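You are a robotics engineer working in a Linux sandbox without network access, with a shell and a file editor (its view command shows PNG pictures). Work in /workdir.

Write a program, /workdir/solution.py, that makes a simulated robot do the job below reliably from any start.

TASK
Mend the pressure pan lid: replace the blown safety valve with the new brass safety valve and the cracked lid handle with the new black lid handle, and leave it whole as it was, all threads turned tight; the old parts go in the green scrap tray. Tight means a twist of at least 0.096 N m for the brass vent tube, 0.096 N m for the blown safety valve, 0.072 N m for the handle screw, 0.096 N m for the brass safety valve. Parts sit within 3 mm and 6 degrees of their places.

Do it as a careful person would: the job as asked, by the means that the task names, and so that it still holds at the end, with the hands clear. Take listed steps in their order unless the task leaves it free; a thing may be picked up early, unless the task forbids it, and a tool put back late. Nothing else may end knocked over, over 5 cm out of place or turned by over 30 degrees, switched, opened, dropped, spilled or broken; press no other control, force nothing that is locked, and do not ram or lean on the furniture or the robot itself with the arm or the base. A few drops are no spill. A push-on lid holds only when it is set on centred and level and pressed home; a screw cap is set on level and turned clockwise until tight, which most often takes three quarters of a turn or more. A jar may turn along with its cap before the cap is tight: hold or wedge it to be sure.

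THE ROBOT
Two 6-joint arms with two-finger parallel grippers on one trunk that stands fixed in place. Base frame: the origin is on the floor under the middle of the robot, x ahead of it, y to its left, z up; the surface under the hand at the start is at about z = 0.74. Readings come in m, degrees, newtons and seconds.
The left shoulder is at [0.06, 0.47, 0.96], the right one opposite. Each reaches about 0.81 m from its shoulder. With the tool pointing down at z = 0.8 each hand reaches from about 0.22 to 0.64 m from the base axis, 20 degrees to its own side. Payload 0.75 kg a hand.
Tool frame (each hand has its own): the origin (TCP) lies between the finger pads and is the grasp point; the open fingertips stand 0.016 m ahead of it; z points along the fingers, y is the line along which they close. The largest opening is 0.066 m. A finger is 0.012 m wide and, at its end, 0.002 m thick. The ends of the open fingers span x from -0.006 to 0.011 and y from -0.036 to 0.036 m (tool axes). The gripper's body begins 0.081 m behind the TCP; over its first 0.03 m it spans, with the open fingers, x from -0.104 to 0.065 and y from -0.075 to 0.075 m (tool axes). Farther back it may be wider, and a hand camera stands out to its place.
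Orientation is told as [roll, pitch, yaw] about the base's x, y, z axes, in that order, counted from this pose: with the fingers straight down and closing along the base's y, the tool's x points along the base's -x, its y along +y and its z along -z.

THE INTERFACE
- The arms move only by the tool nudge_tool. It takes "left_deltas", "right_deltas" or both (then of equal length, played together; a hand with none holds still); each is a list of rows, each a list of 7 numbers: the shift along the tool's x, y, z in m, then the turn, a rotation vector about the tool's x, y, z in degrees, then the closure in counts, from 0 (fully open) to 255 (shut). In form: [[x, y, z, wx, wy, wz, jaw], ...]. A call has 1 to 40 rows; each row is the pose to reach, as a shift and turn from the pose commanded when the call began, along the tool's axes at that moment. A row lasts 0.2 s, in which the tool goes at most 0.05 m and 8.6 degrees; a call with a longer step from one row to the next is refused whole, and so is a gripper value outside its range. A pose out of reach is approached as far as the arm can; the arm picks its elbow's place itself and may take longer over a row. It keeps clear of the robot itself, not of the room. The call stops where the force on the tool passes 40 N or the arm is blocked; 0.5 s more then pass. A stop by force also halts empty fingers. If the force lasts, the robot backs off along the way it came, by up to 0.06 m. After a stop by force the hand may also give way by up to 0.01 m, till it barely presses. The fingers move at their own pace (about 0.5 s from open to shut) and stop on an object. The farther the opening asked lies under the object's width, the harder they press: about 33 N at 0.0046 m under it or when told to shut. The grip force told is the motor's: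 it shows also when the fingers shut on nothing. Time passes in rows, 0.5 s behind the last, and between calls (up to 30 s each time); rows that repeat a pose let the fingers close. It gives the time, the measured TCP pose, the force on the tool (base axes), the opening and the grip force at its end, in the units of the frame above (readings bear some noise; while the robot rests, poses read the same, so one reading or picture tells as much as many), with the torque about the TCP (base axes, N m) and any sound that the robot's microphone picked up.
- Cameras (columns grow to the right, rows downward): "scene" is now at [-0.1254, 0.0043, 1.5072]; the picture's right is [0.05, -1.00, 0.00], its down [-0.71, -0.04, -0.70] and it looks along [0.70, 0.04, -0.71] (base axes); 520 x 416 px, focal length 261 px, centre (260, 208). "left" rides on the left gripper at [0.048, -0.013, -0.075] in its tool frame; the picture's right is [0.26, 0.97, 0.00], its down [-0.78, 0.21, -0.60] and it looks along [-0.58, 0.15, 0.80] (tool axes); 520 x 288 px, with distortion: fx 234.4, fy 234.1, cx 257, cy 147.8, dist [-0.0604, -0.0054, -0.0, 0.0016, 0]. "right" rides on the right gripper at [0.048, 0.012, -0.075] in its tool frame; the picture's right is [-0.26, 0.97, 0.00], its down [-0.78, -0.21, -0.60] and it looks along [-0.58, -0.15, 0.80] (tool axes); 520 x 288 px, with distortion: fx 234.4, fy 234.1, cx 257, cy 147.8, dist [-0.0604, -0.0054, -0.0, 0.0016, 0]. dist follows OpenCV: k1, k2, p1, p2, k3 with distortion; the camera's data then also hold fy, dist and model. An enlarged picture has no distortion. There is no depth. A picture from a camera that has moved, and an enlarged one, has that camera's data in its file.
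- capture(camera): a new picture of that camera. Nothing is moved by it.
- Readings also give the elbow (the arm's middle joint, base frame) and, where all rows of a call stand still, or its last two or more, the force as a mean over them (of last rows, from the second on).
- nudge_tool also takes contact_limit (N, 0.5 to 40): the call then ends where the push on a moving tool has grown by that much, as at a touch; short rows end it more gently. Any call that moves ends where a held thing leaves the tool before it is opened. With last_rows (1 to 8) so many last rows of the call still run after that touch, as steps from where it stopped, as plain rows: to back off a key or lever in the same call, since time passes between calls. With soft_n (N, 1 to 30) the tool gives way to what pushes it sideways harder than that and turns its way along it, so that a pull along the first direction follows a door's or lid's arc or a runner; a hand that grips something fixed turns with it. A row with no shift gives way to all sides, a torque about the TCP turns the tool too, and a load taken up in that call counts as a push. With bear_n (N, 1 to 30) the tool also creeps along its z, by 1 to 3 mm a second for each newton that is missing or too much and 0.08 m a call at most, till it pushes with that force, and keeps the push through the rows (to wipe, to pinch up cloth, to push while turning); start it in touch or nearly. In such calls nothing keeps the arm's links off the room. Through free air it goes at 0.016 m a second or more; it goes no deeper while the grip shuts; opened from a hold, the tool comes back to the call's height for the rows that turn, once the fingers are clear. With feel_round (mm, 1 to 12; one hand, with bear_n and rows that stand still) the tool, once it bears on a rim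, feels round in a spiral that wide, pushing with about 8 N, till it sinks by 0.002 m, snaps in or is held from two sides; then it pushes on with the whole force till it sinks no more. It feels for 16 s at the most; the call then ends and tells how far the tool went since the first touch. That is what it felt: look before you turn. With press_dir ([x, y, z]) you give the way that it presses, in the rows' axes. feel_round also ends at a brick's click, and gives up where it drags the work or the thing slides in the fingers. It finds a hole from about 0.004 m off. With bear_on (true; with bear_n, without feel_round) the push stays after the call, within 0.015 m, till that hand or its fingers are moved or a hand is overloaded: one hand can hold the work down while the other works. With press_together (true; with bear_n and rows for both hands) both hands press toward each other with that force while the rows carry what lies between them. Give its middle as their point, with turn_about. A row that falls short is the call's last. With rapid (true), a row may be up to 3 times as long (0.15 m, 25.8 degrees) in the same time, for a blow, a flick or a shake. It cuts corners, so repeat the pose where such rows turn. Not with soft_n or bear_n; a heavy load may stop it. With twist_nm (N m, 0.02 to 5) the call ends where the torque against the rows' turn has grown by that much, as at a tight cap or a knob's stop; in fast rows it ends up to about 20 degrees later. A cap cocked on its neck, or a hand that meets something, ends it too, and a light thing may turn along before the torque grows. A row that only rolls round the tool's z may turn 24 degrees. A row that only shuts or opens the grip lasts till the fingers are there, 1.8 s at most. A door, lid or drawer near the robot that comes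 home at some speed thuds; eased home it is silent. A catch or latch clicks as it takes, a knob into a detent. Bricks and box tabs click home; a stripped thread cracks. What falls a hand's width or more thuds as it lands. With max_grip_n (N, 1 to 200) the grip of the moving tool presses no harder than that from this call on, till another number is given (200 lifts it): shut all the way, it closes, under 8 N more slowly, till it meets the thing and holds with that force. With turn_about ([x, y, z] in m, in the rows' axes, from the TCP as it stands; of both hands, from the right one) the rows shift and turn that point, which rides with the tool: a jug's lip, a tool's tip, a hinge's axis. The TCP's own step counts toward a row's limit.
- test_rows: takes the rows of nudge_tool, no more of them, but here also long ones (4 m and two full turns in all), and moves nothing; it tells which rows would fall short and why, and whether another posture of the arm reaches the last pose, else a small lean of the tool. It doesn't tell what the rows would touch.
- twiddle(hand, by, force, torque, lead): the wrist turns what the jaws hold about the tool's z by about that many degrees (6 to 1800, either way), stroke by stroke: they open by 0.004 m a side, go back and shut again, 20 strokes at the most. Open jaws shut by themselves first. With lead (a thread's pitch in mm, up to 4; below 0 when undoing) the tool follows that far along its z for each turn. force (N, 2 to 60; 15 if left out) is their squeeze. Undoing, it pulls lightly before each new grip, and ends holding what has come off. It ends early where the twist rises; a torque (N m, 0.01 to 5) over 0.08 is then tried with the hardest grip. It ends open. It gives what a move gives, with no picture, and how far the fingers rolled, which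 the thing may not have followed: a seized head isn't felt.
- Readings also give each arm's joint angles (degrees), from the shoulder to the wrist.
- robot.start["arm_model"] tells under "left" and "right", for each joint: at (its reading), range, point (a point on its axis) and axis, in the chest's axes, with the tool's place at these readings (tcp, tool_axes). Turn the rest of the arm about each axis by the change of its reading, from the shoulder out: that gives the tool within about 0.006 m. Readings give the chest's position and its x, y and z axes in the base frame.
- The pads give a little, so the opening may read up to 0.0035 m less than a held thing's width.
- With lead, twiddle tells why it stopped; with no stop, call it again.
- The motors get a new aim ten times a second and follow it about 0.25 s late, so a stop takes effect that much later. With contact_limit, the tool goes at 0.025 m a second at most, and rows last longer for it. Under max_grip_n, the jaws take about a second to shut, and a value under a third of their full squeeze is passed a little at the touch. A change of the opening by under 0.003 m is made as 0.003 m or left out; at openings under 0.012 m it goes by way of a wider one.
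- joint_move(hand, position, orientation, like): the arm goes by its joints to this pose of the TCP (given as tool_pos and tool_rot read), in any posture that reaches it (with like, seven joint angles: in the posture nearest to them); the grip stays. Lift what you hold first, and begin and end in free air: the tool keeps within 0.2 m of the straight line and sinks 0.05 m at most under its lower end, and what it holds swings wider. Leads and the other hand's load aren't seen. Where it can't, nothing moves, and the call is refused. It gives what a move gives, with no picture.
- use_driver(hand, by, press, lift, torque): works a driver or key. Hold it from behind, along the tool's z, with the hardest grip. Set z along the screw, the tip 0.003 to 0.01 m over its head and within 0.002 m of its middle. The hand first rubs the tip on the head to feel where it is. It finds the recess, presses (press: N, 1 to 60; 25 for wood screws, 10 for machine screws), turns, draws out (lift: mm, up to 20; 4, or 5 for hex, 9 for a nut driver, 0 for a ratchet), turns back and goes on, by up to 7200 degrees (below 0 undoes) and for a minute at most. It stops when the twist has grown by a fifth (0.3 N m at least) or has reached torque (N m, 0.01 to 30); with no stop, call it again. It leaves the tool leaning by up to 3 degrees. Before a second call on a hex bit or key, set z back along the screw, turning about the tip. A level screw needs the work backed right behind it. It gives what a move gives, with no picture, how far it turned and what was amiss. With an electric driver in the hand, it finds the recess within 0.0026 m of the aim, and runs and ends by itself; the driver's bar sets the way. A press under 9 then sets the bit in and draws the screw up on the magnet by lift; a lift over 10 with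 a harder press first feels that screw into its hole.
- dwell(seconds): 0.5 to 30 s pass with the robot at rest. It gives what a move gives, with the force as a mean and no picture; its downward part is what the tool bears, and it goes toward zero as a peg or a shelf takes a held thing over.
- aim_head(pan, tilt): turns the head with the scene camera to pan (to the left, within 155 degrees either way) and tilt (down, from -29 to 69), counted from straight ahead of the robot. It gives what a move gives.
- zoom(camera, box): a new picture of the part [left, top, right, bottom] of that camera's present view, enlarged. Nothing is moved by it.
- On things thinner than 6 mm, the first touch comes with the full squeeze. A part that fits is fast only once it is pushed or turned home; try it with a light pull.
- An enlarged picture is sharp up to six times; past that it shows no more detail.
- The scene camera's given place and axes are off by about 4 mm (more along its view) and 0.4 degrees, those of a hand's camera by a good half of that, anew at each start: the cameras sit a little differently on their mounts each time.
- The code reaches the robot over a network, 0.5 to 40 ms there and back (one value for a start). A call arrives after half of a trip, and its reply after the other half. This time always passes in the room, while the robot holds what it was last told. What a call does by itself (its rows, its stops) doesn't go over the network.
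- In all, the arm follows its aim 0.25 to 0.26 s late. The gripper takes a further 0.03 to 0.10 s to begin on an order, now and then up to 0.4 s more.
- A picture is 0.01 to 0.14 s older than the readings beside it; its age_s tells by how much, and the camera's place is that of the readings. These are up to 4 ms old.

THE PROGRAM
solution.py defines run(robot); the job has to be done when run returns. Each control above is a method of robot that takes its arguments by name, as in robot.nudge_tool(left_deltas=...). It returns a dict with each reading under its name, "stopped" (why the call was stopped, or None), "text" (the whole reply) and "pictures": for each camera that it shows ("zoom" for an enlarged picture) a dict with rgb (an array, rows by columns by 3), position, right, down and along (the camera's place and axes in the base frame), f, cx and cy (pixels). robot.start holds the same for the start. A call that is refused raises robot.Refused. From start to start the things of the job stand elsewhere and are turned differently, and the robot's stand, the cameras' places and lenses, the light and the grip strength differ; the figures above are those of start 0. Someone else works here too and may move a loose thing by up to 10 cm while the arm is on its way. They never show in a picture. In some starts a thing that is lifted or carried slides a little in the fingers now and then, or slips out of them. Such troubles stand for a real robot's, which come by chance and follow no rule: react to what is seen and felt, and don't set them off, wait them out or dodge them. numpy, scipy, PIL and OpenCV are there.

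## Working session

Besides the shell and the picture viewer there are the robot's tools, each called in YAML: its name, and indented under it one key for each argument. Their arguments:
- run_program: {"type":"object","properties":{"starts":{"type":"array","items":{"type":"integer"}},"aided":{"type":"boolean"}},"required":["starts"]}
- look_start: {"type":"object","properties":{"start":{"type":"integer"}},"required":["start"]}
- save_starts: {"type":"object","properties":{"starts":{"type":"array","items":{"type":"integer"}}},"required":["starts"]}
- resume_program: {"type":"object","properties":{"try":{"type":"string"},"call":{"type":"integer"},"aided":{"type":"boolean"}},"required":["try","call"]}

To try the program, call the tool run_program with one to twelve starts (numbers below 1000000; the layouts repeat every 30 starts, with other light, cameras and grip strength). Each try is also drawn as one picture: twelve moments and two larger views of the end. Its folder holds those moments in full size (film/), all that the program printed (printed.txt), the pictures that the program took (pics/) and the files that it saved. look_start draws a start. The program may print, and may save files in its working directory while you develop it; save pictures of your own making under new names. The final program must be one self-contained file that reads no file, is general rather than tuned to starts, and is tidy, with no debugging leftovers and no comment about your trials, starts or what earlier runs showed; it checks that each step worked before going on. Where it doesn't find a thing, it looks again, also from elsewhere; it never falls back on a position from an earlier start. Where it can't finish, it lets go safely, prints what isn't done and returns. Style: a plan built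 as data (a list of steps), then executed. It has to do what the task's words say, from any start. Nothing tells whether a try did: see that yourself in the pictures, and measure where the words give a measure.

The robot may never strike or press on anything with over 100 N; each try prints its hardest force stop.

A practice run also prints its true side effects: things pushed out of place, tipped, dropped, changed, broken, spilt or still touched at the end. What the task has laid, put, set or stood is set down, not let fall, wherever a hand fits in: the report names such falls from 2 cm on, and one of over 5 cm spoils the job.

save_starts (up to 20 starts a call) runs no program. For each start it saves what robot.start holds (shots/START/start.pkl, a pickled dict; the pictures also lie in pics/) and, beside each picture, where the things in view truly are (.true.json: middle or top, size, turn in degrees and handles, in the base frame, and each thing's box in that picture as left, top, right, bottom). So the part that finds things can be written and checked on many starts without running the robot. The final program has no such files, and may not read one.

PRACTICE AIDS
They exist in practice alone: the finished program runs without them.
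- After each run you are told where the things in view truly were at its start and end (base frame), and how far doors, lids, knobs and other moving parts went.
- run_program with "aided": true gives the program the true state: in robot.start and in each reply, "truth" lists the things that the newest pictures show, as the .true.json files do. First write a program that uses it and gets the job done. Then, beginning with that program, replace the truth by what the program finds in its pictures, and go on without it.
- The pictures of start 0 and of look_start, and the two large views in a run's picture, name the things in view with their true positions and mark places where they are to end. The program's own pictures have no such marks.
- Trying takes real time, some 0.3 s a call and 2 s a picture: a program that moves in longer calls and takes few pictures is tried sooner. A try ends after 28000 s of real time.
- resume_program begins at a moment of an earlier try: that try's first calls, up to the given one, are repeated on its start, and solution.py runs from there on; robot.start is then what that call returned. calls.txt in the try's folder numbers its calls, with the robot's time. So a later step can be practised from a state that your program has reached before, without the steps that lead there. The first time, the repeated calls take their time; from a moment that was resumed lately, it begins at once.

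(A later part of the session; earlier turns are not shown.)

```bash
cd /workdir && cat src/50_things.py src/60_bench.py
```

```text
# ---------------------------------------------------------------- what is known of the things

Grip = namedtuple("Grip", "tool width cost")
Thread = namedtuple("Thread", "pitch length period width opening leeway press twist")
Post = namedtuple("Post", "seat tool half rest")


def grips(pinches, pads):
    """All ways to hold a thing, each as the tool's pose in the thing's frame. A pinch is a point, the line
    to close along, the width there and a cost; a pad is where that point lies on the fingers, and a cost."""
    for point, line, width, cost in pinches:
        for y in (unit(line), -unit(line)):
            for angle in np.arange(0, 360, 7.5):
                x = turn(y * angle) @ unit(np.cross(y, UP + (1e-6, 0, 0)))
                rot = np.array([x, y, np.cross(x, y)]).T
                for across, deep, extra in pads:
                    tool = pose(np.array(point) * MM - rot @ (TIP + (across * MM, 0, -deep * MM)), rot)
                    yield Grip(tool, width * MM, cost + extra)


def round_about(point, angles, width, cost=0.0):
    return [(point, turn((0, 0, angle))[:, 0], width, cost) for angle in angles]


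class Kind:
    """One sort of thing: where to look at it (`focus`, in pictures so high), the point that goes first into
    its seat (`foot`), how to hold it, and which of its sides can lie down."""

    def __init__(self, model, focus, spans, foot=(0, 0, 0), pinches=(), pads=(), downs=(), thread=None):
        self.model, self.spans, self.thread = model, spans, thread
        self.focus, self.foot = np.array(focus) * MM, np.array(foot) * MM
        self.grips = list(grips(pinches, pads))
        self.spins = range(0, 360, thread.period or 30) if thread else [0]
        corners = np.vstack([part.points for part in model])
        self.size = np.ptp(corners, axis=0).max()
        self.points = samples(model, self.size / 16)
        faces, middle = ConvexHull(corners).equations[:, :3], (corners.min(0) + corners.max(0)) / 2
        self.rests = []
        for down in downs:
            tilt = pose(rot=align(faces[(faces @ unit(down)).argmax()], -UP))
            self.rests.append(shift(*-carry(tilt, middle)[:2], -carry(tilt, corners)[:, 2].min()) @ tilt)


X, Y = np.eye(3)[:2]
SCREWS = Kind(SCREW, (0, 0, -4), (0.10, 0.036), (0, 0, -18), round_about((0, 0, 1.5), range(0, 180, 30), 9.0),
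              [(2, 3.5, 0), (5, 3.5, 0.3), (2, 2, 0.6), (5, 2, 0.9)], [(1, 0, -0.1), UP], Thread(0.8 * MM, 4.8 * MM, None, 9 * MM, 0.013, 1.0 * MM, 6, 0.13))
VALVES = Kind(VALVE, (0, 0, 3), (0.10, 0.04), (0, 0, -7),
              round_about((0, 0, 5.5), (30, 90, 150), 17.9) + round_about((0, 0, 5.5), (0, 60, 120), 20.7, 2.0),
              [(2, 6, 0), (4, 4, 0.4), (5, 2.5, 1.0)], [-UP, (0.866, 0.5, 0), UP], Thread(1.3 * MM, 4.0 * MM, 60, 18 * MM, 0.028, 1.6 * MM, 14, 0.2))
GUARDS = Kind(GUARD, (105, 0, 54), (0.11, 0.055), (98, 0, 50),
              [((122, 0, 63), Y, 33.6, 0), ((100, 0, 51), Y, 26, 3), ((88, 0, 51), UP, 2, 3), ((122, 0, 64), X, 2, 3)],
              [(2.5, 6, 0), (4, 3, 1)], [-UP, X, Y, -Y, (-0.41, 0, 0.91)])
HANDLES = Kind(HANDLE, (112, 0, 48), (0.2, 0.075), (98, 0, 36),
               [((x, 0, z), line, width, cost) for x, z, cost in ((112, 44, 0), (140, 41, 0.3), (175, 41, 0.5))
                for line, width in ((Y, 30), (UP, 16))], [(3, 5.5, 0), (4, 3, 1)], [(-0.2, 0, -1), Y, -Y, UP])
LIDS = Kind(LID, (85, 0, 45), (0.2, 0.06), pinches=[((95, 0, 40), Y, 30, 0)], pads=[(3, 10, 0), (3, 3, 1)])
TRAYS = Kind(TRAY, (-50, 0, 19), (0.2, 0.06))
SCRAPS = Kind(SCRAP, (0, 0, 15), (0.3,))
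DRIVERS = Kind(DRIVER, (-50, 0, 15), (0.2,))


def work_pose(x, z, lean=0.0):
    return shift(x * MM, 0, z * MM) @ pose(rot=turn((0, -lean, 0)) @ DOWNWARD) @ shift(0, 0, -TIP[2])


INNER = Post(shift(86 * MM, 0, 52 * MM), work_pose(87.2, 52.4), 19, 0)
OUTER = Post(shift(110 * MM, 0, 52 * MM), work_pose(110.4, 54.4, 13), 21, 4)
VENT = Post(shift(46 * MM, 0, 36.4 * MM), work_pose(47, 39.3), 30, 0)


class Thing:
    """A thing and its `seat` on its `holder`: a tray, the lid, an arm or, without one, the table."""

    def __init__(self, name, kind, holder=None, seat=None, post=None, seen=True):
        self.name, self.kind, self.holder, self.seat, self.post = name, kind, holder, seat, post
        self.seen, self.lost = seen, False
        self.viewer, self.stray = None, None
        self.wound = self.full if post and holder else 0.0

    @property
    def full(self):
        """The degrees that take a screw or valve from the start of its thread to its seat; `wound` counts them."""
        return 360 * self.kind.thread.length / self.kind.thread.pitch

    @property
    def rise(self):
        return self.seat[2, 3] - self.post.seat[2, 3]

    @property
    def place(self):
        return self.seat if self.holder is None else self.holder.place @ self.seat

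    @property
    def focus(self):
        return carry(self.place, self.kind.focus)

    def put(self, holder, place):
        self.holder, self.seat = holder, place if holder is None else inv(holder.place) @ place


class Spot:
    """Where a thing is to go: any of some seats on a holder, `depth` deep in a hole."""

    def __init__(self, holder, seats, depth=0.0):
        self.holder, self.seats, self.depth = holder, seats, depth

    def place(self, seat):
        return seat if self.holder is None else self.holder.place @ seat


class Lost(Trouble):
    """A thing is not where it was thought to be."""

    def __init__(self, thing):
        super().__init__(f"the {thing.name} is not where it was")
        thing.lost = True


# ---------------------------------------------------------------- the bench: seeing it and moving over it

STILL, NUDGED, UNSURE = (0.7 * MM, 0.4), (2 * MM, 2.0), (9 * MM, 4.0)
IN_HAND = [((1.2 * MM, 0.3 * MM, 1.2 * MM), (1.5, 3, 2)), ((4 * MM, 0.5 * MM, 4 * MM), (4, 14, 8))]
LYING_FLAT = [((1.2 * MM, 1.2 * MM, 0.03 * MM), (0.03, 0.03, 2.5))]
AT_REST = [((1.5 * MM, 1.5 * MM, 0.6 * MM), (2, 2, 3)), ((8 * MM, 8 * MM, 1.5 * MM), (5, 5, 14))]


class Bench:
    """The two arms and what they know of the things on the table."""

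    def __init__(self, robot):
        self.link = Link(robot)
        self.left, self.right = self.arms = Arm(self.link, "left"), Arm(self.link, "right")
        self.lid, self.tray, self.scrap = self.bases = (
            Thing("lid", LIDS), Thing("repair tray", TRAYS), Thing("scrap tray", SCRAPS))
        things = [*self.bases,
                  Thing("cracked handle", HANDLES, self.lid, np.eye(4)),
                  Thing("guard", GUARDS, self.lid, np.eye(4)),
                  Thing("inner screw", SCREWS, self.lid, INNER.seat, INNER),
                  Thing("outer screw", SCREWS, self.lid, OUTER.seat, OUTER),
                  Thing("blown valve", VALVES, self.lid, VENT.seat, VENT, seen=False),
                  Thing("new handle", HANDLES, self.tray, shift(-144.4 * MM, 65.9 * MM, 4 * MM)),
                  Thing("screwdriver", DRIVERS, self.tray, shift(0, -62.5 * MM, 4 * MM), seen=False),
                  Thing("new valve", VALVES, post=VENT)]
        self.things = {thing.name: thing for thing in things}
        self.edges = None

    def other(self, arm):
        return self.right if arm is self.left else self.left

    def nearest_arm(self, point, rather=None):
        return min(self.arms, key=lambda arm: arm.distance(point) - 0.12 * (arm is (rather or self.left)))

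    def known(self, *without):
        """The things whose place is known, but for the given ones and what rides on those."""
        def sure(thing):
            return not isinstance(thing, Thing) or (
                thing.seat is not None and not thing.lost and thing not in without and sure(thing.holder))
        return [thing for thing in self.things.values() if sure(thing)]

    def held(self, arm):
        return next((thing for thing in self.known() if thing.holder is arm), None)

    def solids(self, *without):
        return [part.moved(thing.place) for thing in self.known(*without) if thing.holder not in self.arms
                for part in thing.kind.model if part.blocks]

    def hiders(self, arm, point, *without):
        """What may stand between an arm's camera and a point."""
        return [arm.in_view()] + [(thing.kind.model, thing.place, (0.7 if thing.seen else 2) * MM) for thing in self.known()
                                  if thing not in without and np.linalg.norm(thing.focus - point) < 0.1 + thing.kind.size]

    def whole(self, base, without=None):
        """The parts that have been seen to ride on a tray or the lid, and the model of it with them."""
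        riders = [thing for thing in self.known(without) if thing.holder is base and thing.seen]
        return riders, base.kind.model + [part for thing in riders for part in moved(thing.kind.model, thing.seat)]

    # ------------------------------------------------------------ the hand cameras

    def sight(self, arm, views, base, point, without=None):
        """Correct the place of a tray or the lid, and the arm's joint offsets. Tells whether it was there."""
        for again in (False, True):
            riders, model = self.whole(base, without)
            strays = [base.stray, UNSURE] if base.viewer is arm else [UNSURE]
            seen = arm.sight(views, model, base.place, carry(inv(base.place), point), strays, self.hiders(arm, point, base, *riders))
            if seen.score < FAIR:
                return again
            base.seat, base.viewer, base.stray = seen.place, arm, STILL
            loose = {thing: thing.seat for thing in riders if base is self.lid and not thing.post and seen.score < 0.7 and not again}
            for thing in loose:
                self.refit(arm, views, thing, LYING_FLAT)
            if all(gap(thing.seat, seat)[0] < 0.8 * MM for thing, seat in loose.items()):
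                return True

    def refit(self, arm, views, thing, slacks):
        """Correct the place of a part. `slacks` say how far it may have shifted and turned: along the tool's
        axes if it is held, else along the table's. Tells whether it was there."""
        axes = thing.place[:3, :3].T @ (arm.place[:3, :3] if thing.holder is arm else np.eye(3))
        seen, _ = find_any(views, thing.kind.model, thing.place, [doubts(*slack, axes) for slack in slacks],
                           thing.kind.focus, self.hiders(arm, thing.focus, thing))
        if seen.score >= FAIR:
            thing.put(thing.holder, seen.place)
            thing.seen, thing.viewer = True, arm
        return seen.score >= FAIR

    def examine(self, arm, thing, point=None, slacks=AT_REST):
        """Look at a thing from where the hand is, and at what it lies on."""
        point = thing.focus if point is None else point
        views = arm.views(point, *thing.kind.spans)
        base = thing if thing in self.bases else thing.holder
        if base in self.bases and not self.sight(arm, views, base, point, None if base is thing else thing):
            raise Lost(base)
        if base is None and thing.viewer is not arm:
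            slacks = slacks[1:]
        if base is not thing and not self.refit(arm, views[::-1] if base and thing.seen else views, thing, slacks):
            raise Lost(thing)

    def vantage(self, arm, point, height, side=0.0):
        """A pose from which the hand's camera has a clear view of a point."""
        way = point - arm.chain.points[0]
        facing = pose(point, turn((0, 0, np.degrees(np.arctan2(way[1], way[0])))))
        poses = [facing @ pose(rot=turn((0, -lean, 0))) @ spin(side) @ pose(rot=DOWNWARD) @ shift(0, 0, -height - TIP[2])
                 for lean in (0, 12, 24, 36)]
        strains = [arm.strain(tool) + 0.5 * k for k, tool in enumerate(poses)]
        return poses[int(np.argmin(strains))]

    def visit(self, arm, thing):
        if thing.holder is None and thing not in self.bases and arm.learnt_at is None:
            self.visit(arm, min(self.bases, key=lambda base: arm.distance(base.focus)))
        self.travel(arm, self.vantage(arm, thing.focus, 0.06 if arm.learnt_at is not None else 0.09), 0.06)
        self.examine(arm, thing)

    # ------------------------------------------------------------ moving

    def outline(self, arm, opening=None):
        """Points of the hand and of what it holds, in the tool's frame."""
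        thing = self.held(arm)
        if thing:
            return np.vstack([hand_points(arm.opening), carry(thing.seat, thing.kind.points)])
        return np.vstack([hand_points(arm.opening), hand_points(opening or arm.opening)])

    def travel(self, arm, goal, opening=None):
        """Go up, across and down again, no higher than it takes to clear everything."""
        if self.other(arm).distance(self.other(arm).place[:3, 3]) > 0.3 and not self.parking:
            self.park(self.other(arm))
        end = arm.posture(goal)
        if end is None:
            raise Trouble(f"a place is out of the {arm.side} arm's reach")
        start, points, solids = arm.place, self.outline(arm, opening), self.solids()
        shares = np.linspace(0, 1, 2 + int(max(gap(start, goal)[0] / 0.02, np.abs(end - arm.joints).max() / 6)))
        path = [arm.chain.forward(arm.joints + arm.offsets + share * (end - arm.joints)) for share in shares]
        margin, level = (14 if self.held(arm) else 22) * MM, min(start[2, 3], goal[2, 3])
        for share, tool in zip(shares, path):
            tool[2, 3] = max(level, start[2, 3] + share * (goal[2, 3] - start[2, 3]))
            while clearance(solids, carry(tool, points), margin) < margin:
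                level = tool[2, 3] = tool[2, 3] + 4 * MM
        for tool in path:
            tool[2, 3] = max(tool[2, 3], level)
        if level > start[2, 3] + 3 * MM:
            arm.move(path[0], pace=0.012)
        arm.move(*path[1:], opening=opening)
        if level > goal[2, 3] + 3 * MM:
            arm.move(goal, pace=0.012)

    parking = False

    def park(self, arm):
        """Take an arm out of the way and out of the head camera's view."""
        goal = pose(arm.chain.points[0] * (1, 1.17, 0) + (0.22, 0, 1.08), DOWNWARD)
        if gap(arm.place, goal)[0] > 0.04:
            self.parking = True
            try:
                if arm.height() < TABLE + 0.12:
                    arm.move(shift(0, 0, 0.05) @ arm.place, pace=0.012)
                self.travel(arm, goal)
            finally:
                self.parking = False

    # ------------------------------------------------------------ finding room

    def room(self, points, solids):
        """How far points lie, seen from above, from what stands higher than they do."""
        out = np.ones(len(points))
        for solid in solids:
            if solid.points[:, 2].max() > points[0, 2]:
                hull = ConvexHull(solid.points[:, :2]).equations
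                out = np.minimum(out, (points[:, :2] @ hull[:, :2].T + hull[:, 2]).max(1))
        return out

    def brink(self, points):
        """How far points lie from the table's edge."""
        return -(points[:, :2] @ self.edges[:, :2].T + self.edges[:, 2]).max(1)

    def free_seats(self, thing, holder, rest, arms, headings=range(0, 360, 45), margin=0.04, places=1):
        """For each heading the best free seats on a tray's floor or the table, the best first."""
        if holder:
            half, frame = holder.kind.model[0].points.max(0) - 0.025, holder.place @ shift(0, 0, 4 * MM)
        else:
            half, frame = (0.22, 0.6), shift(0.42, 0.15, TABLE)
        grid = np.array([(x, y, 0) for x in np.arange(-half[0], half[0], 0.015) for y in np.arange(-half[1], half[1], 0.015)])
        middles, solids = carry(frame, grid), self.solids(thing)
        effort = np.linalg.norm(middles - thing.focus, axis=1) / 0.3
        for arm in arms:
            effort += (np.maximum(np.abs(arm.distance(middles) - 0.4) - 0.09, 0) / 0.05) ** 2
        options = []
        for heading in headings:
            shadow = carry(spin(heading) @ rest, thing.kind.points) * (1, 1, 0)
            shadow = shadow[np.unique((shadow / 0.018).round(), axis=0, return_index=True)[1]] + 5 * MM * UP
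            points = carry(frame, (grid[:, None] + shadow).reshape(-1, 3))
            room = self.room(points, solids).reshape(len(grid), -1).min(1)
            brink = self.brink(points).reshape(len(grid), -1).min(1) if holder is None else 1.0
            cost = effort + 20 * np.maximum(1 - room / margin, 0) ** 2 + 100 * (room < 0.004) + (np.maximum(0.045 - brink, 0) / 0.005) ** 2
            for _ in range(places):
                seat = frame @ flat(*grid[cost.argmin()], heading) @ rest
                options.append((cost.min(), inv(holder.place) @ seat if holder else seat))
                cost[np.linalg.norm(grid - grid[cost.argmin()], axis=1) < 0.13] = np.inf
        options.sort(key=lambda option: option[0])
        return [seat for cost, seat in options if cost < options[0][0] + (2 if holder else 12)]
```

```bash
cd /workdir && cat src/70_handling.py
```

```text
# ---------------------------------------------------------------- picking up and putting down

Choice = namedtuple("Choice", "cost grip opening seat")
Leg = namedtuple("Leg", "cost arm spot choice")
NO_WAY, HOPELESS, REGRIP = Choice(np.inf, None, None, None), 30.0, 6.0
cost_of = attrgetter("cost")
SPIRAL = [(0, 0, 0)] * 2 + [(r * np.cos(a), r * np.sin(a), 0) for r, n in ((0.9 * MM, 5), (1.9 * MM, 8))
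                            for a in np.arange(n) * 2 * np.pi / n]


def leaning(up):
    """What it costs to lean the hand so far that the base's z lies along `up` in the tool's axes."""
    lean, sideways = np.degrees(np.arccos(np.clip(-up[..., 2], -1, 1))), np.degrees(np.arcsin(np.clip(up[..., 1], -1, 1)))
    return np.where(lean < 56, (lean / 22) ** 2 + (sideways / 9) ** 2, np.inf)


def crowding(arm, tool, width, solids, own):
    """What it costs to close or open the fingers on a thing there, and the opening to use."""
    best = np.inf, None
    if clearance(solids + own, carry(tool, hand_points(width + 2.5 * MM)), MM) < 0.2 * MM:
        return best
    strain = arm.strain(tool)
    for side, extra in ((7 * MM, 0.0), (3 * MM, 1.0)):
        opening = max(width + 2 * side, 0.014)
        points = carry(tool, hand_points(opening))
        if strain + extra < best[0] and clearance(solids + own, points, MM) > 0.2 * MM:
            room = min(clearance(solids, points + height * MM * UP, 6 * MM) for height in (4, 11, 20, 35))
            if room > MM:
                best = min(best, (strain + extra + ((6 * MM - room) / (2.5 * MM)) ** 2, opening), key=lambda b: b[0])
    return best


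class Hands(Bench):
    """Takes things from wherever they lie to wherever they are to go."""

    def choose(self, arm, thing, place, spot, memo=None):
        """The grip that suits best both to take a thing at a place and to put it at a spot."""
        memo, grips = {} if memo is None else memo, thing.kind.grips
        if "solids" not in memo:
            memo["solids"] = self.solids(thing), [part for part in self.whole(thing)[1] if part.blocks]
        solids, model = memo["solids"]

        def crowded(where, grip):
            key = arm, ((where @ grip.tool).round(4) + 0.0).tobytes(), grip.width
            if key not in memo:
                memo[key] = crowding(arm, where @ grip.tool, grip.width, solids, moved(model, where))
            return memo[key]

        places = np.array([place] + [spot.place(seat) for seat in spot.seats])
        leans = leaning(places[:, 2, :3] @ np.array([grip.tool[:3, :3] for grip in grips]))
        costs = np.array([[grip.cost] for grip in grips]) + leans[:, :1] + leans[:, 1:]
        best = Choice(HOPELESS, None, None, None)
        for index, k in zip(*np.unravel_index(np.argsort(costs, axis=None), costs.shape)):
            if costs[index, k] > best.cost - 0.3:
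                break
            cost, opening = crowded(place, grips[index])
            if costs[index, k] + cost < best.cost - 0.3:
                cost += costs[index, k] + crowded(places[k + 1], grips[index])[0]
                best = min(best, Choice(cost, grips[index], opening, spot.seats[k]), key=cost_of)
        return best if best.grip else NO_WAY

    def choose_seat(self, arm, thing, spot):
        """The seat of a spot that suits best for a thing as it is held."""
        solids, options = self.solids(), []
        for seat in spot.seats:
            tool = spot.place(seat) @ inv(thing.seat)
            if leaning(tool[2, :3]) < HOPELESS:
                cost, opening = crowding(arm, shift(0, 0, 1.5 * MM) @ tool, arm.opening + 1.5 * MM, solids, [])
                options.append(Choice(cost + leaning(tool[2, :3]) + gap(arm.place, tool)[1] / 180, None, opening, seat))
        return min((choice for choice in options if choice.cost < HOPELESS), key=cost_of, default=NO_WAY)

    def approach(self, arm, thing, tool, opening, slacks=AT_REST):
        """Bring the open fingers round a thing, looking on the way. `tool` gives their newest goal."""
        top = carry(thing.place, thing.kind.points)
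        top = top[np.linalg.norm((top - carry(tool(), TIP))[:, :2], axis=1) < 0.03, 2].max()
        over = top - carry(tool(), TIP)[2] + 6 * MM
        self.travel(arm, shift(0, 0, over + 0.025) @ tool(), opening)
        self.examine(arm, thing, slacks=slacks)
        arm.move(shift(0, 0, over + 2 * MM) @ tool(), pace=0.008)
        for _ in range(3):
            arm.settle(shift(0, 0, over) @ tool())
            self.examine(arm, thing, slacks=slacks)
            if np.linalg.norm(arm.miss(tool(), TIP)[:2]) < 2.5 * MM:
                break
        self.descend(arm, tool())

    def descend(self, arm, goal):
        level = carry(goal, TIP)[2]
        if arm.height() > level + 3 * MM:
            arm.line_up(goal, within=0.5 * MM)
            arm.plumb(level + 2 * MM)
        arm.line_up(goal, sinking=True)
        arm.sink(level)

    def seize(self, arm, thing, choice):
        self.approach(arm, thing, lambda: thing.place @ choice.grip.tool, choice.opening)
        if not -6 * MM < arm.grip(0.0) - choice.grip.width < 3 * MM or arm.opening < 0.5 * MM:
            self.withdraw(arm, choice.opening)
            raise Trouble(f"the fingers missed the {thing.name}")

    def withdraw(self, arm, opening):
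        arm.grip(opening)
        arm.plumb(arm.height() + 0.018)

    def take(self, arm, thing, choice):
        self.seize(arm, thing, choice)
        holder, place, start = thing.holder, thing.place, arm.place
        line = start[:3, 1]
        thing.put(arm, pose(line * (line @ carry(start, (0, 0, 0.01)) - line @ carry(place @ choice.grip.tool, (0, 0, 0.01)))) @ place)
        if holder is self.lid:
            arm.plumb(arm.height() + 9 * MM)
            if self.lid_follows(arm, thing, start):
                arm.plumb(carry(start, TIP)[2] + MM)
                arm.bear()
                thing.put(holder, place)
                thing.wound, holder.stray = max(thing.wound, 0.0) + 200, UNSURE
                self.withdraw(arm, choice.opening)
                raise Trouble(f"the {thing.name} is not free yet")
        thing.wound = 0.0
        if holder:
            holder.stray = NUDGED
        arm.plumb(carry(start, TIP)[2] + 0.024)
        self.check_hold(arm, thing)

    def lid_follows(self, arm, thing, start):
        """Whether the lid has come up with a part that was gripped at `start`, and hangs from it."""
        lid, point = self.lid, carry(start, TIP)
        views, (riders, model) = arm.views(point, 0.10), self.whole(lid)
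        others, about = self.hiders(arm, point, lid, *riders), carry(inv(lid.place), point)
        rise = carry(arm.place, TIP) - point
        tipped = lid.place @ twist(np.r_[0, 0, 0, 0, -np.degrees(rise[2] / (about[0] + 0.098)), 0], about)
        scores = [fit(views, model, place, doubts(1.2 * MM, 1.0), about, others, 1.2 * MM).score
                  for place in (lid.place, pose(rise) @ tipped)]
        return scores[1] > max(scores[0] + 0.05, FAIR)

    def check_hold(self, arm, thing, views=None):
        """See how a thing sits in the fingers."""
        if arm.opening < 0.5 * MM:
            raise Trouble(f"the {thing.name} has slipped out of the fingers")
        if not self.refit(arm, views or arm.views(thing.focus, thing.kind.spans[-1]), thing, IN_HAND):
            raise Trouble(f"the {thing.name} has shifted in the fingers")

    def lookout(self, arm, thing, above, target):
        """A pose near `above` from which a held thing hides little of its target."""
        marks = target + MM * np.array([(x, y, 0.5) for x in range(-16, 17, 8) for y in range(-16, 17, 8)])
        points, solids, options = self.outline(arm), self.solids(), []
        ahead, aside = np.cross(above[:3, 1], -UP), above[:3, 1] * (1, 1, 0)
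        for x, y in product((0, -0.022), (0, -0.035, 0.035)):
            tool = pose(x * ahead + y * aside) @ above
            arm.lens.camera = tool @ arm.mount
            shown = arm.lens.inside(arm.lens.project(marks), 12) & ~hidden(
                arm.lens.eye, marks, [(hand(arm.opening), tool), (thing.kind.model, tool @ thing.seat)], MM)
            if clearance(solids, carry(tool, points), 0.01) > 8 * MM:
                options.append((shown.mean() - np.hypot(x, y) * 4 - 0.05 * arm.strain(tool), tool))
        return max(options, key=lambda option: option[0], default=(0, above))[1]

    def put(self, arm, thing, spot, choice):
        """Set a held thing down, or into its hole, and let go."""
        base, seat, depth = spot.holder, choice.seat, spot.depth

        def goal(height):
            return shift(0, 0, height) @ spot.place(seat) @ inv(thing.seat)

        def foot():
            return carry(thing.seat, thing.kind.foot)

        def mouth():
            return carry(spot.place(seat), thing.kind.foot) + depth * UP

        self.travel(arm, self.lookout(arm, thing, goal(depth + 0.035), mouth()))
        if base and not self.sight(arm, arm.views(mouth(), 0.16, 0.06), base, mouth()):
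            raise Lost(base)
        self.check_hold(arm, thing)
        self.travel(arm, goal(depth + 0.022))
        arm.move(goal(depth + 7 * MM), pace=0.006)
        for nudge in SPIRAL:
            arm.settle(goal(depth + 3.5 * MM), foot())
            for _ in range(3 if base is self.lid or depth else 0):
                views = arm.views(carry(arm.place, foot()), *thing.kind.spans)
                if base:
                    self.sight(arm, views, base, mouth())
                self.check_hold(arm, thing, views[::-1])
                if np.abs(arm.miss(goal(depth + 3.5 * MM), foot()) / ([2 * MM] * 3 + [2.5] * 3)).max() < 1:
                    break
                arm.settle(goal(depth + 3.5 * MM), foot())
            arm.line_up(pose(nudge) @ goal(depth), foot(), sinking=True)
            entry = min(depth, 3.2 * MM)
            if arm.sink(mouth()[2] - (entry or 0.7 * MM), foot()) < (entry - 1.6 * MM if depth else 4 * MM):
                if depth > entry + 2 * MM:
                    arm.plumb(mouth()[2] - depth + MM, foot())
                if not depth or arm.sink(mouth()[2] - depth, foot(), spare=MM) < max(2 * MM, depth / 3):
                    break
            arm.plumb(mouth()[2] + 3.5 * MM, foot())
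        else:
            raise Trouble(f"the {thing.name} does not go into its place")
        arm.bear(2)
        thing.put(base, pose(carry(spot.place(seat), thing.kind.foot) - carry(arm.place, foot())) @ thing.place
                  if depth else pose(UP * (mouth()[2] - arm.height(foot()))) @ thing.place)
        self.withdraw(arm, choice.opening)
        if base:
            base.stray = NUDGED
        self.examine(arm, thing)

    def stopovers(self, thing, arms, spot):
        """Spots to take a new grip at, first those where a thing lies most nearly as it has to end."""
        wanted, kind = spot.place(spot.seats[0])[2, :3], thing.kind
        stops = [self.rack(thing)] if kind.thread and spot.holder is self.lid else []
        for rest in sorted(kind.rests, key=lambda rest: angle_between(rest[2, :3], wanted)):
            headings = (0, 30) if kind.thread and abs(rest[2, 2]) > 0.99 else range(0, 360, 45)
            seats = self.free_seats(thing, None, rest, arms, headings, 0.07, 3 if kind.thread else 1)
            stops += [Spot(None, [seat @ spin(angle) for angle in kind.spins]) for seat in seats]
        return stops

    def rack(self, thing):
        """The first hole of the rack that is free and takes a screw or valve."""
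        holes = RACK_HOLES[2:] if thing.kind is VALVES else RACK_HOLES[1::-1]
        others = [other.focus for other in self.known(thing)
                  if other.kind.thread and other.holder not in self.arms]
        x = max((x * MM for x, _ in holes),
                key=lambda x: min([0.012] + [np.linalg.norm(carry(self.tray.place, (x, 0, 0.02)) - p) for p in others]))
        depth = min(-thing.kind.foot[2], (RACK_TOP - 4) * MM)
        height = RACK_TOP * MM - depth - thing.kind.foot[2]
        return Spot(self.tray, [flat(x, 0, height, heading) for heading in range(0, 360, 30)], depth)

    def next_leg(self, thing, arm, spot):
        """Which hand takes a thing where next, on the easiest way to a spot that `arm` is to put it at."""
        memo = {}

        def first_leg(stop, onward):
            if thing.holder in self.arms:
                choices = {thing.holder: self.choose_seat(thing.holder, thing, stop)}
            else:
                choices = {one: self.choose(one, thing, thing.place, stop, memo) for one in self.arms if one.distance(thing.focus) < 0.72}
            return min([Leg(choice.cost + onward, one, stop, choice) for one, choice in choices.items() if one is arm or stop is not spot],
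                       key=cost_of, default=Leg(np.inf, arm, stop, NO_WAY))

        best, goals = first_leg(spot, 0.0), {spot: 0.0}
        stops = self.stopovers(thing, {arm, self.nearest_arm(thing.focus)}, spot) if best.cost > 1.5 * REGRIP else []
        for legs in (1, 2, 3):
            reached = {}
            for stop in stops:
                if best.cost < (2 * legs - 0.5) * REGRIP:
                    return best
                onward = REGRIP + min([self.choose(arm, thing, stop.place(stop.seats[0]), goal, memo).cost + rest
                                       for goal, rest in goals.items()], default=np.inf)
                if onward < best.cost:
                    best = min(best, first_leg(stop, onward), key=cost_of)
                    reached[stop] = onward
            goals = dict(sorted(reached.items(), key=lambda item: item[1])[:8])
            stops = [stop for stop in stops if stop not in reached]
        if best.cost == np.inf and thing.holder in self.arms:
            best = min((first_leg(stop, 0.0) for stop in self.stopovers(thing, [thing.holder], spot)), key=cost_of)
        if best.cost == np.inf:
            raise Trouble(f"no hand finds a way to take the {thing.name} there")
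        return best

    def bring(self, thing, arm, spot):
        """Take a thing to a spot, with stops to turn it or to change hands where that is needed."""
        for _ in range(5):
            leg = None
            if thing.holder not in self.arms:
                viewer = self.nearest_arm(thing.focus, arm)
                if gap(viewer.place, pose(thing.focus))[0] > 0.06 or thing.viewer is not viewer:
                    self.visit(viewer, thing)
                leg = self.next_leg(thing, arm, spot)
                if leg.arm is not viewer:
                    self.visit(leg.arm, thing)
                self.take(leg.arm, thing, leg.choice)
                leg = leg._replace(choice=self.choose_seat(leg.arm, thing, leg.spot))
            if not leg or leg.choice is NO_WAY:
                leg = self.next_leg(thing, arm, spot)
            self.put(leg.arm, thing, leg.spot, leg.choice)
            if leg.spot is spot:
                return
        raise Trouble(f"the {thing.name} could not be turned the right way up")

    def drag_lid(self, goal):
        """Slide the lid along the table."""
        arm, lid = self.left, self.lid
        choice = self.choose(arm, lid, lid.place, Spot(None, [goal]))
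        if choice is NO_WAY:
            raise Trouble("the lid is out of reach")
        self.seize(arm, lid, choice)
        hold = inv(arm.place) @ lid.place
        try:
            arm.move(shift(0, 0, MM) @ goal @ inv(hold), pace=0.006, turn_pace=1.5)
            arm.bear()
        finally:
            there = arm.place @ hold
            lid.seat = pose(carry(there, lid.kind.focus) * (1, 1, 0) + TABLE * UP) @ spin(yaw_of(there)) @ pose(
                -lid.kind.focus * (1, 1, 0))
            lid.stray = (3 * MM, 3.0)
            self.withdraw(arm, choice.opening)
        self.examine(arm, lid)

    def can_slide(self, goal):
        """Whether the lid has room to slide to a place."""
        shadow = np.vstack([samples(LID[:1], 0.02), samples(HANDLE[4:5], 0.02)]) * (1, 1, 0) + 9 * MM * UP
        grip, solids, rooms = samples(HANDLE[2:4], 0.02) * (1, 1, 0) + 0.03 * UP, self.solids(self.lid), []
        for share in np.linspace(0, 1, 5):
            low, high = (carry(between(self.lid.place, goal, share), points) for points in (shadow, grip))
            rooms.append(min(self.room(low, solids).min(), self.room(high, solids).min(), self.brink(low).min()))
        return min(rooms) > min(0.018, rooms[0] - 2 * MM)
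```

```bash
cd /workdir && cat src/80_job.py src/90_plan.py
```

```text
# ---------------------------------------------------------------- the steps of the job

class Job(Hands):
    """Each step first sees what is left of it to do, so that it can be tried again."""

    home = None

    def survey(self):
        for arm in self.arms:
            if not arm.calibrated:
                arm.calibrate()
        for base in self.bases:
            if base.seat is None:
                self.locate(base)
        self.map_table()
        self.visit(self.left, self.tray)
        if self.things["new valve"].seat is None:
            self.search(self.things["new valve"])

    def recover(self):
        """After a setback: free the hands of what they don't hold, and find what has gone astray."""
        for arm in self.arms:
            thing = self.held(arm)
            if thing and arm.grip(0.0) < 0.5 * MM:
                thing.put(None, thing.place)
                thing.lost = True
            elif not thing and arm.height() < TABLE + 0.1:
                arm.bear()
                self.withdraw(arm, max(arm.opening + 6 * MM, 0.014) if arm.jaw == SHUT else None)
        for thing in self.things.values():
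            if thing.lost:
                self.locate(thing) if thing in self.bases else self.search(thing)

    def pull_in(self):
        """Slide the lid to where the left hand can stand upright over its screws."""
        arm, lid = self.left, self.lid
        self.visit(arm, lid)
        self.home = lid.place if self.home is None else self.home

        def beyond(place):
            return max(arm.distance(carry(place, post.seat[:3, 3])) for post in (OUTER, VENT)) - 0.52

        def cost(place):
            far = self.right.distance(carry(place, (0.175, 0, 0))) - 0.58
            return (gap(place, lid.place)[0] / 0.1 + (gap(place, lid.place)[1] / 30) ** 2
                    + (max(beyond(place), 0) / 0.01) ** 2 + (max(far, 0) / 0.04) ** 2)

        if beyond(lid.place) > 0.018:
            options = [shift(x * MM, y * MM) @ lid.place @ spin(turned)
                       for x, y, turned in product(range(-160, 21, 10), range(-60, 161, 10), range(-24, 25, 8))]
            self.drag_lid(next(place for place in sorted(options, key=cost) if self.can_slide(place)))
            if beyond(lid.place) > 0.035:
                raise Trouble("the lid is still too far away")

    def put_back(self):
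        """Slide the lid to where it stood."""
        distance, angle = gap(self.lid.place, self.home)
        if (distance > 0.015 or angle > 8) and self.can_slide(self.home):
            self.drag_lid(self.home)

    def store(self, part, side, tray):
        """Set a part down in a tray."""
        arm, tray = getattr(self, side), self.things[tray]
        if part.holder is not tray:
            self.undo(part)
            self.bring(part, arm, Spot(tray, self.free_seats(part, tray, part.kind.rests[0], [arm])))

    def shelve(self, part):
        """Stand a screw in the rack."""
        if part.holder is not self.tray or part.seat[2, 2] < 0.95:
            self.undo(part)
            self.bring(part, self.left, self.rack(part))

    def misfit(self, part, seat):
        """How far the screw holes of the handle or the guard lie from where they are at a seat on the lid."""
        holes = [INNER.seat[:3, 3], OUTER.seat[:3, 3]]
        off = carry(part.seat, holes) - carry(seat, holes)
        return np.linalg.norm(off[:, :2], axis=1).max() if part.holder is self.lid and off[:, 2].max() < 2.6 * MM else np.inf

    def mount(self, part, under, depth, within):
        """Put the handle on the lid's studs, or the guard on the handle."""
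        def seat():
            return self.things[under].seat if under else np.eye(4)

        if self.misfit(part, seat()) > within * MM:
            self.bring(part, self.left, Spot(self.lid, [seat()], depth * MM))
        if self.misfit(part, seat()) < 4 * MM:
            middle = carry(part.seat, part.kind.foot)
            part.seat = flat(*middle[:2], part.kind.foot[2], yaw_of(part.seat)) @ pose(-part.kind.foot) if under else seat()
            self.lid.stray = NUDGED
            self.examine(self.left, self.lid, part.focus)
            self.examine(self.left, part, slacks=LYING_FLAT)
        if self.misfit(part, seat()) > within * MM:
            raise Trouble(f"the {part.name} does not sit in its place")

    def stands(self, part):
        """Whether a screw or valve is in its hole."""
        if not part.post or part.holder is not self.lid:
            return False
        length = part.kind.thread.length
        return (np.linalg.norm((part.seat - part.post.seat)[:2, 3]) < 3 * MM and part.seat[2, 2] > 0.97
                and part.rise < length + min(0.6 * (-part.kind.foot[2] - length), 3.5 * MM))

    def insert(self, part):
        """Stand a screw or valve in its hole, on the start of its thread."""
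        if not self.stands(part):
            covers = [self.things[name] for name in ("guard", "new handle") if part.kind is SCREWS]
            hole = np.mean([carry(seat, part.post.seat[:3, 3]) for seat in [cover.seat for cover in covers] or [np.eye(4)]], 0)
            seat = shift(*hole[:2], part.post.seat[2, 3] + part.kind.thread.length)
            self.bring(part, self.left, Spot(self.lid, [seat @ spin(heading) for heading in range(0, 360, 30)],
                                             -part.kind.foot[2] - part.kind.thread.length))
        if not self.stands(part):
            raise Trouble(f"the {part.name} does not stand in its hole")

    # ------------------------------------------------------------ turning

    def engage(self, part, sign):
        """Have the open fingers round a screw or valve. Gives the roll at which to grip it for a stroke.
        A screw's head is so flat that the fingertips have to rest on the guard while it is near its seat."""
        arm, post, thread = self.left, part.post, part.kind.thread
        slacks = [((0.6 * MM, 0.6 * MM, 1.5 * MM), (2, 2, 13 if thread.period else 0.1))]
        wide = thread.opening + 7 * MM

        def hover():
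            return np.clip(0.6 * (part.rise - (1.6 if sign > 0 else 0.7) * MM), 0, 2 * MM)

        def tool():
            return self.lid.place @ pose((part.seat - post.seat)[:3, 3] * (1, 1, 0) + hover() * UP) @ post.tool

        if gap(arm.place, tool())[0] > 8 * MM:
            self.approach(arm, part, tool, wide, slacks)
        for attempt in range(7):
            resting = not thread.period and hover() < 0.3 * MM
            if resting:
                arm.sink(carry(tool(), TIP)[2] - 1.2 * MM)
                arm.bear(post.rest)
            self.examine(arm, part, slacks=slacks)
            miss = arm.miss(tool(), TIP)
            aside, high = np.linalg.norm(miss[:2]), abs(miss[2]) > thread.leeway + 0.3 * MM
            if aside < thread.leeway * (1 + 0.15 * attempt) and not high and abs(miss[5]) < 3:
                break
            if aside > 3 * MM or high and resting:
                arm.grip(wide)
                arm.plumb(carry(tool(), TIP)[2] + 4 * MM)
                arm.settle(shift(0, 0, 3 * MM) @ tool())
                self.descend(arm, tool())
            elif high:
                arm.plumb(carry(tool(), TIP)[2])
            arm.line_up(tool(), within=0.5 * thread.leeway)
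        else:
            raise Trouble(f"the fingers do not get round the {part.name}")
        arm.set_jaw(thread.opening)
        if thread.period:
            start = -0.4 * sign * post.half
            return start + wrap(yaw_of(arm.place) - yaw_of(part.place) - start, thread.period)
        return -sign * post.half

    def wind(self, part, degrees):
        """Note that a part has been turned clockwise by so much."""
        thread = part.kind.thread
        rise = np.clip(part.rise - degrees / 360 * thread.pitch, 0, thread.length)
        part.seat = shift(0, 0, rise) @ part.post.seat @ spin(yaw_of(part.seat) - degrees)
        part.wound += degrees
        self.lid.stray = NUDGED

    def grips_it(self, part):
        return -2.6 * MM < self.left.opening - part.kind.thread.width < 3 * MM

    def let_go(self, part):
        """Open the fingers and roll back to the middle of the stroke."""
        self.left.grip(part.kind.thread.opening)
        self.left.roll(wrap(yaw_of(self.left.place) - yaw_of(self.lid.place @ part.post.tool)))

    def spin_to(self, part, sign, goal):
        """Turn a part that runs easily till `wound` has come to a goal. The part's height keeps that count honest."""
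        arm, half, thread = self.left, part.post.half, part.kind.thread
        for _ in range(int(abs(goal - part.wound) / (10 * half)) + 4):
            if sign * (goal - part.wound) <= 0:
                return
            start = self.engage(part, sign)
            seen = 360 * (thread.length + 0.3 * MM - part.rise + sign * 0.6 * MM) / thread.pitch
            if sign > 0 or seen > 0:
                part.wound = sign * min(sign * part.wound, sign * seen)
            rolled = 0.0
            for _ in range(2):
                count = int(np.clip(np.ceil(sign * (goal - part.wound) / (2 * half)), 1, 4 if thread.period else 5))
                starts = [start] + [-sign * half] * (count - 1)
                sound = not arm.strokes([angle - rolled for angle in starts], sign * half - rolled) and self.grips_it(part)
                if sound or sign > 0:
                    self.wind(part, sum(sign * half - angle for angle in starts))
                if not sound or sign * (goal - part.wound) <= 0:
                    break
                start, rolled = -sign * half, sign * half
            self.let_go(part)
        raise Trouble(f"the {part.name} does not turn as it should")

    def wrench(self, part, sign, **options):
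        """One slow stroke with the lid pressed down. Tells whether it was stopped, and how far the lid came along."""
        arm, post, start = self.left, part.post, self.engage(part, sign)
        heading, touching = yaw_of(self.lid.place), arm.touching
        arm.roll(start)
        arm.grip(0.0)
        if not self.grips_it(part):
            self.let_go(part)
            return False, 0.0
        arm.bear(part.kind.thread.press)
        before = yaw_of(arm.place)
        stopped = arm.roll(sign * post.half - start, pace=5.0, **options)
        self.wind(part, wrap(before - yaw_of(arm.place)))
        arm.bear(post.rest if touching else 0)
        self.let_go(part)
        self.lid.stray = (2 * MM, 0.5 * post.half)
        self.examine(arm, self.lid, part.focus)
        along = wrap(heading - yaw_of(self.lid.place))
        self.wind(part, -along)
        return bool(stopped), sign * along

    def undo(self, part):
        """Unscrew a part till it stands loose in its hole."""
        if self.stands(part) and part.wound > -0.1 * part.full - 220:
            for _ in range(6):
                if part.wound > part.full - 50:
                    self.wrench(part, -1)
            self.spin_to(part, -1, -0.1 * part.full - 220)
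            self.withdraw(self.left, part.kind.thread.opening)

    def run_down(self, part):
        """Screw a part in till shortly before its seat."""
        self.insert(part)
        self.spin_to(part, 1, part.full - 130)

    def tighten(self, part):
        """Turn a part till it has stopped the wrist, or taken the lid along, twice in a row."""
        firm = 0
        for _ in range(int(500 / part.post.half)):
            stopped, along = self.wrench(part, 1, twist_nm=part.kind.thread.twist)
            firm = firm + 1 if stopped or along > 8 else 0
            if firm == 2:
                part.seat = part.post.seat @ spin(yaw_of(part.seat))
                return self.withdraw(self.left, part.kind.thread.opening)
        raise Trouble(f"the {part.name} does not get tight")


# ---------------------------------------------------------------- the plan

Step = namedtuple("Step", "text skill part details", defaults=(None, ()))
PLAN = [
    Step("find the things", Job.survey),
    Step("pull the lid within reach", Job.pull_in),
    Step("undo the outer screw", Job.undo, "outer screw"),
    Step("undo the inner screw", Job.undo, "inner screw"),
    Step("stand the inner screw in the rack", Job.shelve, "inner screw"),
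    Step("stand the outer screw in the rack", Job.shelve, "outer screw"),
    Step("lay the guard in the repair tray", Job.store, "guard", ("left", "repair tray")),
    Step("lay the cracked handle in the scrap tray", Job.store, "cracked handle", ("right", "scrap tray")),
    Step("undo the blown valve", Job.undo, "blown valve"),
    Step("put the blown valve in the scrap tray", Job.store, "blown valve", ("right", "scrap tray")),
    Step("stand the new valve in its hole", Job.insert, "new valve"),
    Step("screw the new valve in", Job.run_down, "new valve"),
    Step("tighten the new valve", Job.tighten, "new valve"),
    Step("put the new handle on", Job.mount, "new handle", (None, 5.4, 2.5)),
    Step("put the guard on", Job.mount, "guard", ("new handle", 0.0, 1.3)),
    Step("stand the outer screw in its hole", Job.insert, "outer screw"),
    Step("stand the inner screw in its hole", Job.insert, "inner screw"),
    Step("screw the inner screw in", Job.run_down, "inner screw"),
    Step("tighten the inner screw", Job.tighten, "inner screw"),
    Step("screw the outer screw in", Job.run_down, "outer screw"),
    Step("tighten the outer screw", Job.tighten, "outer screw"),
    Step("slide the lid back", Job.put_back),
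]
TRIES = 6


def execute(job, plan):
    """Work through the steps, each with several tries. Gives those that are left."""
    left, setbacks, shaken = list(plan), Counter(), False
    while left and setbacks[left[0].text] < TRIES:
        step = left[0]
        try:
            if shaken:
                job.recover()
            step.skill(job, *([job.things[step.part]] if step.part else []), *step.details)
            left, shaken = left[1:], False
        except (Trouble, job.link.robot.Refused) as trouble:
            print(f"Setback in '{step.text}': {trouble}")
            setbacks[step.text] += 1
            shaken = True
    return left


def run(robot):
    job = Job(robot)
    left = execute(job, PLAN)
    for arm in job.arms:
        job.park(arm)
    print("Not done: " + "; ".join(step.text for step in left) if left else "The lid is mended.")
```

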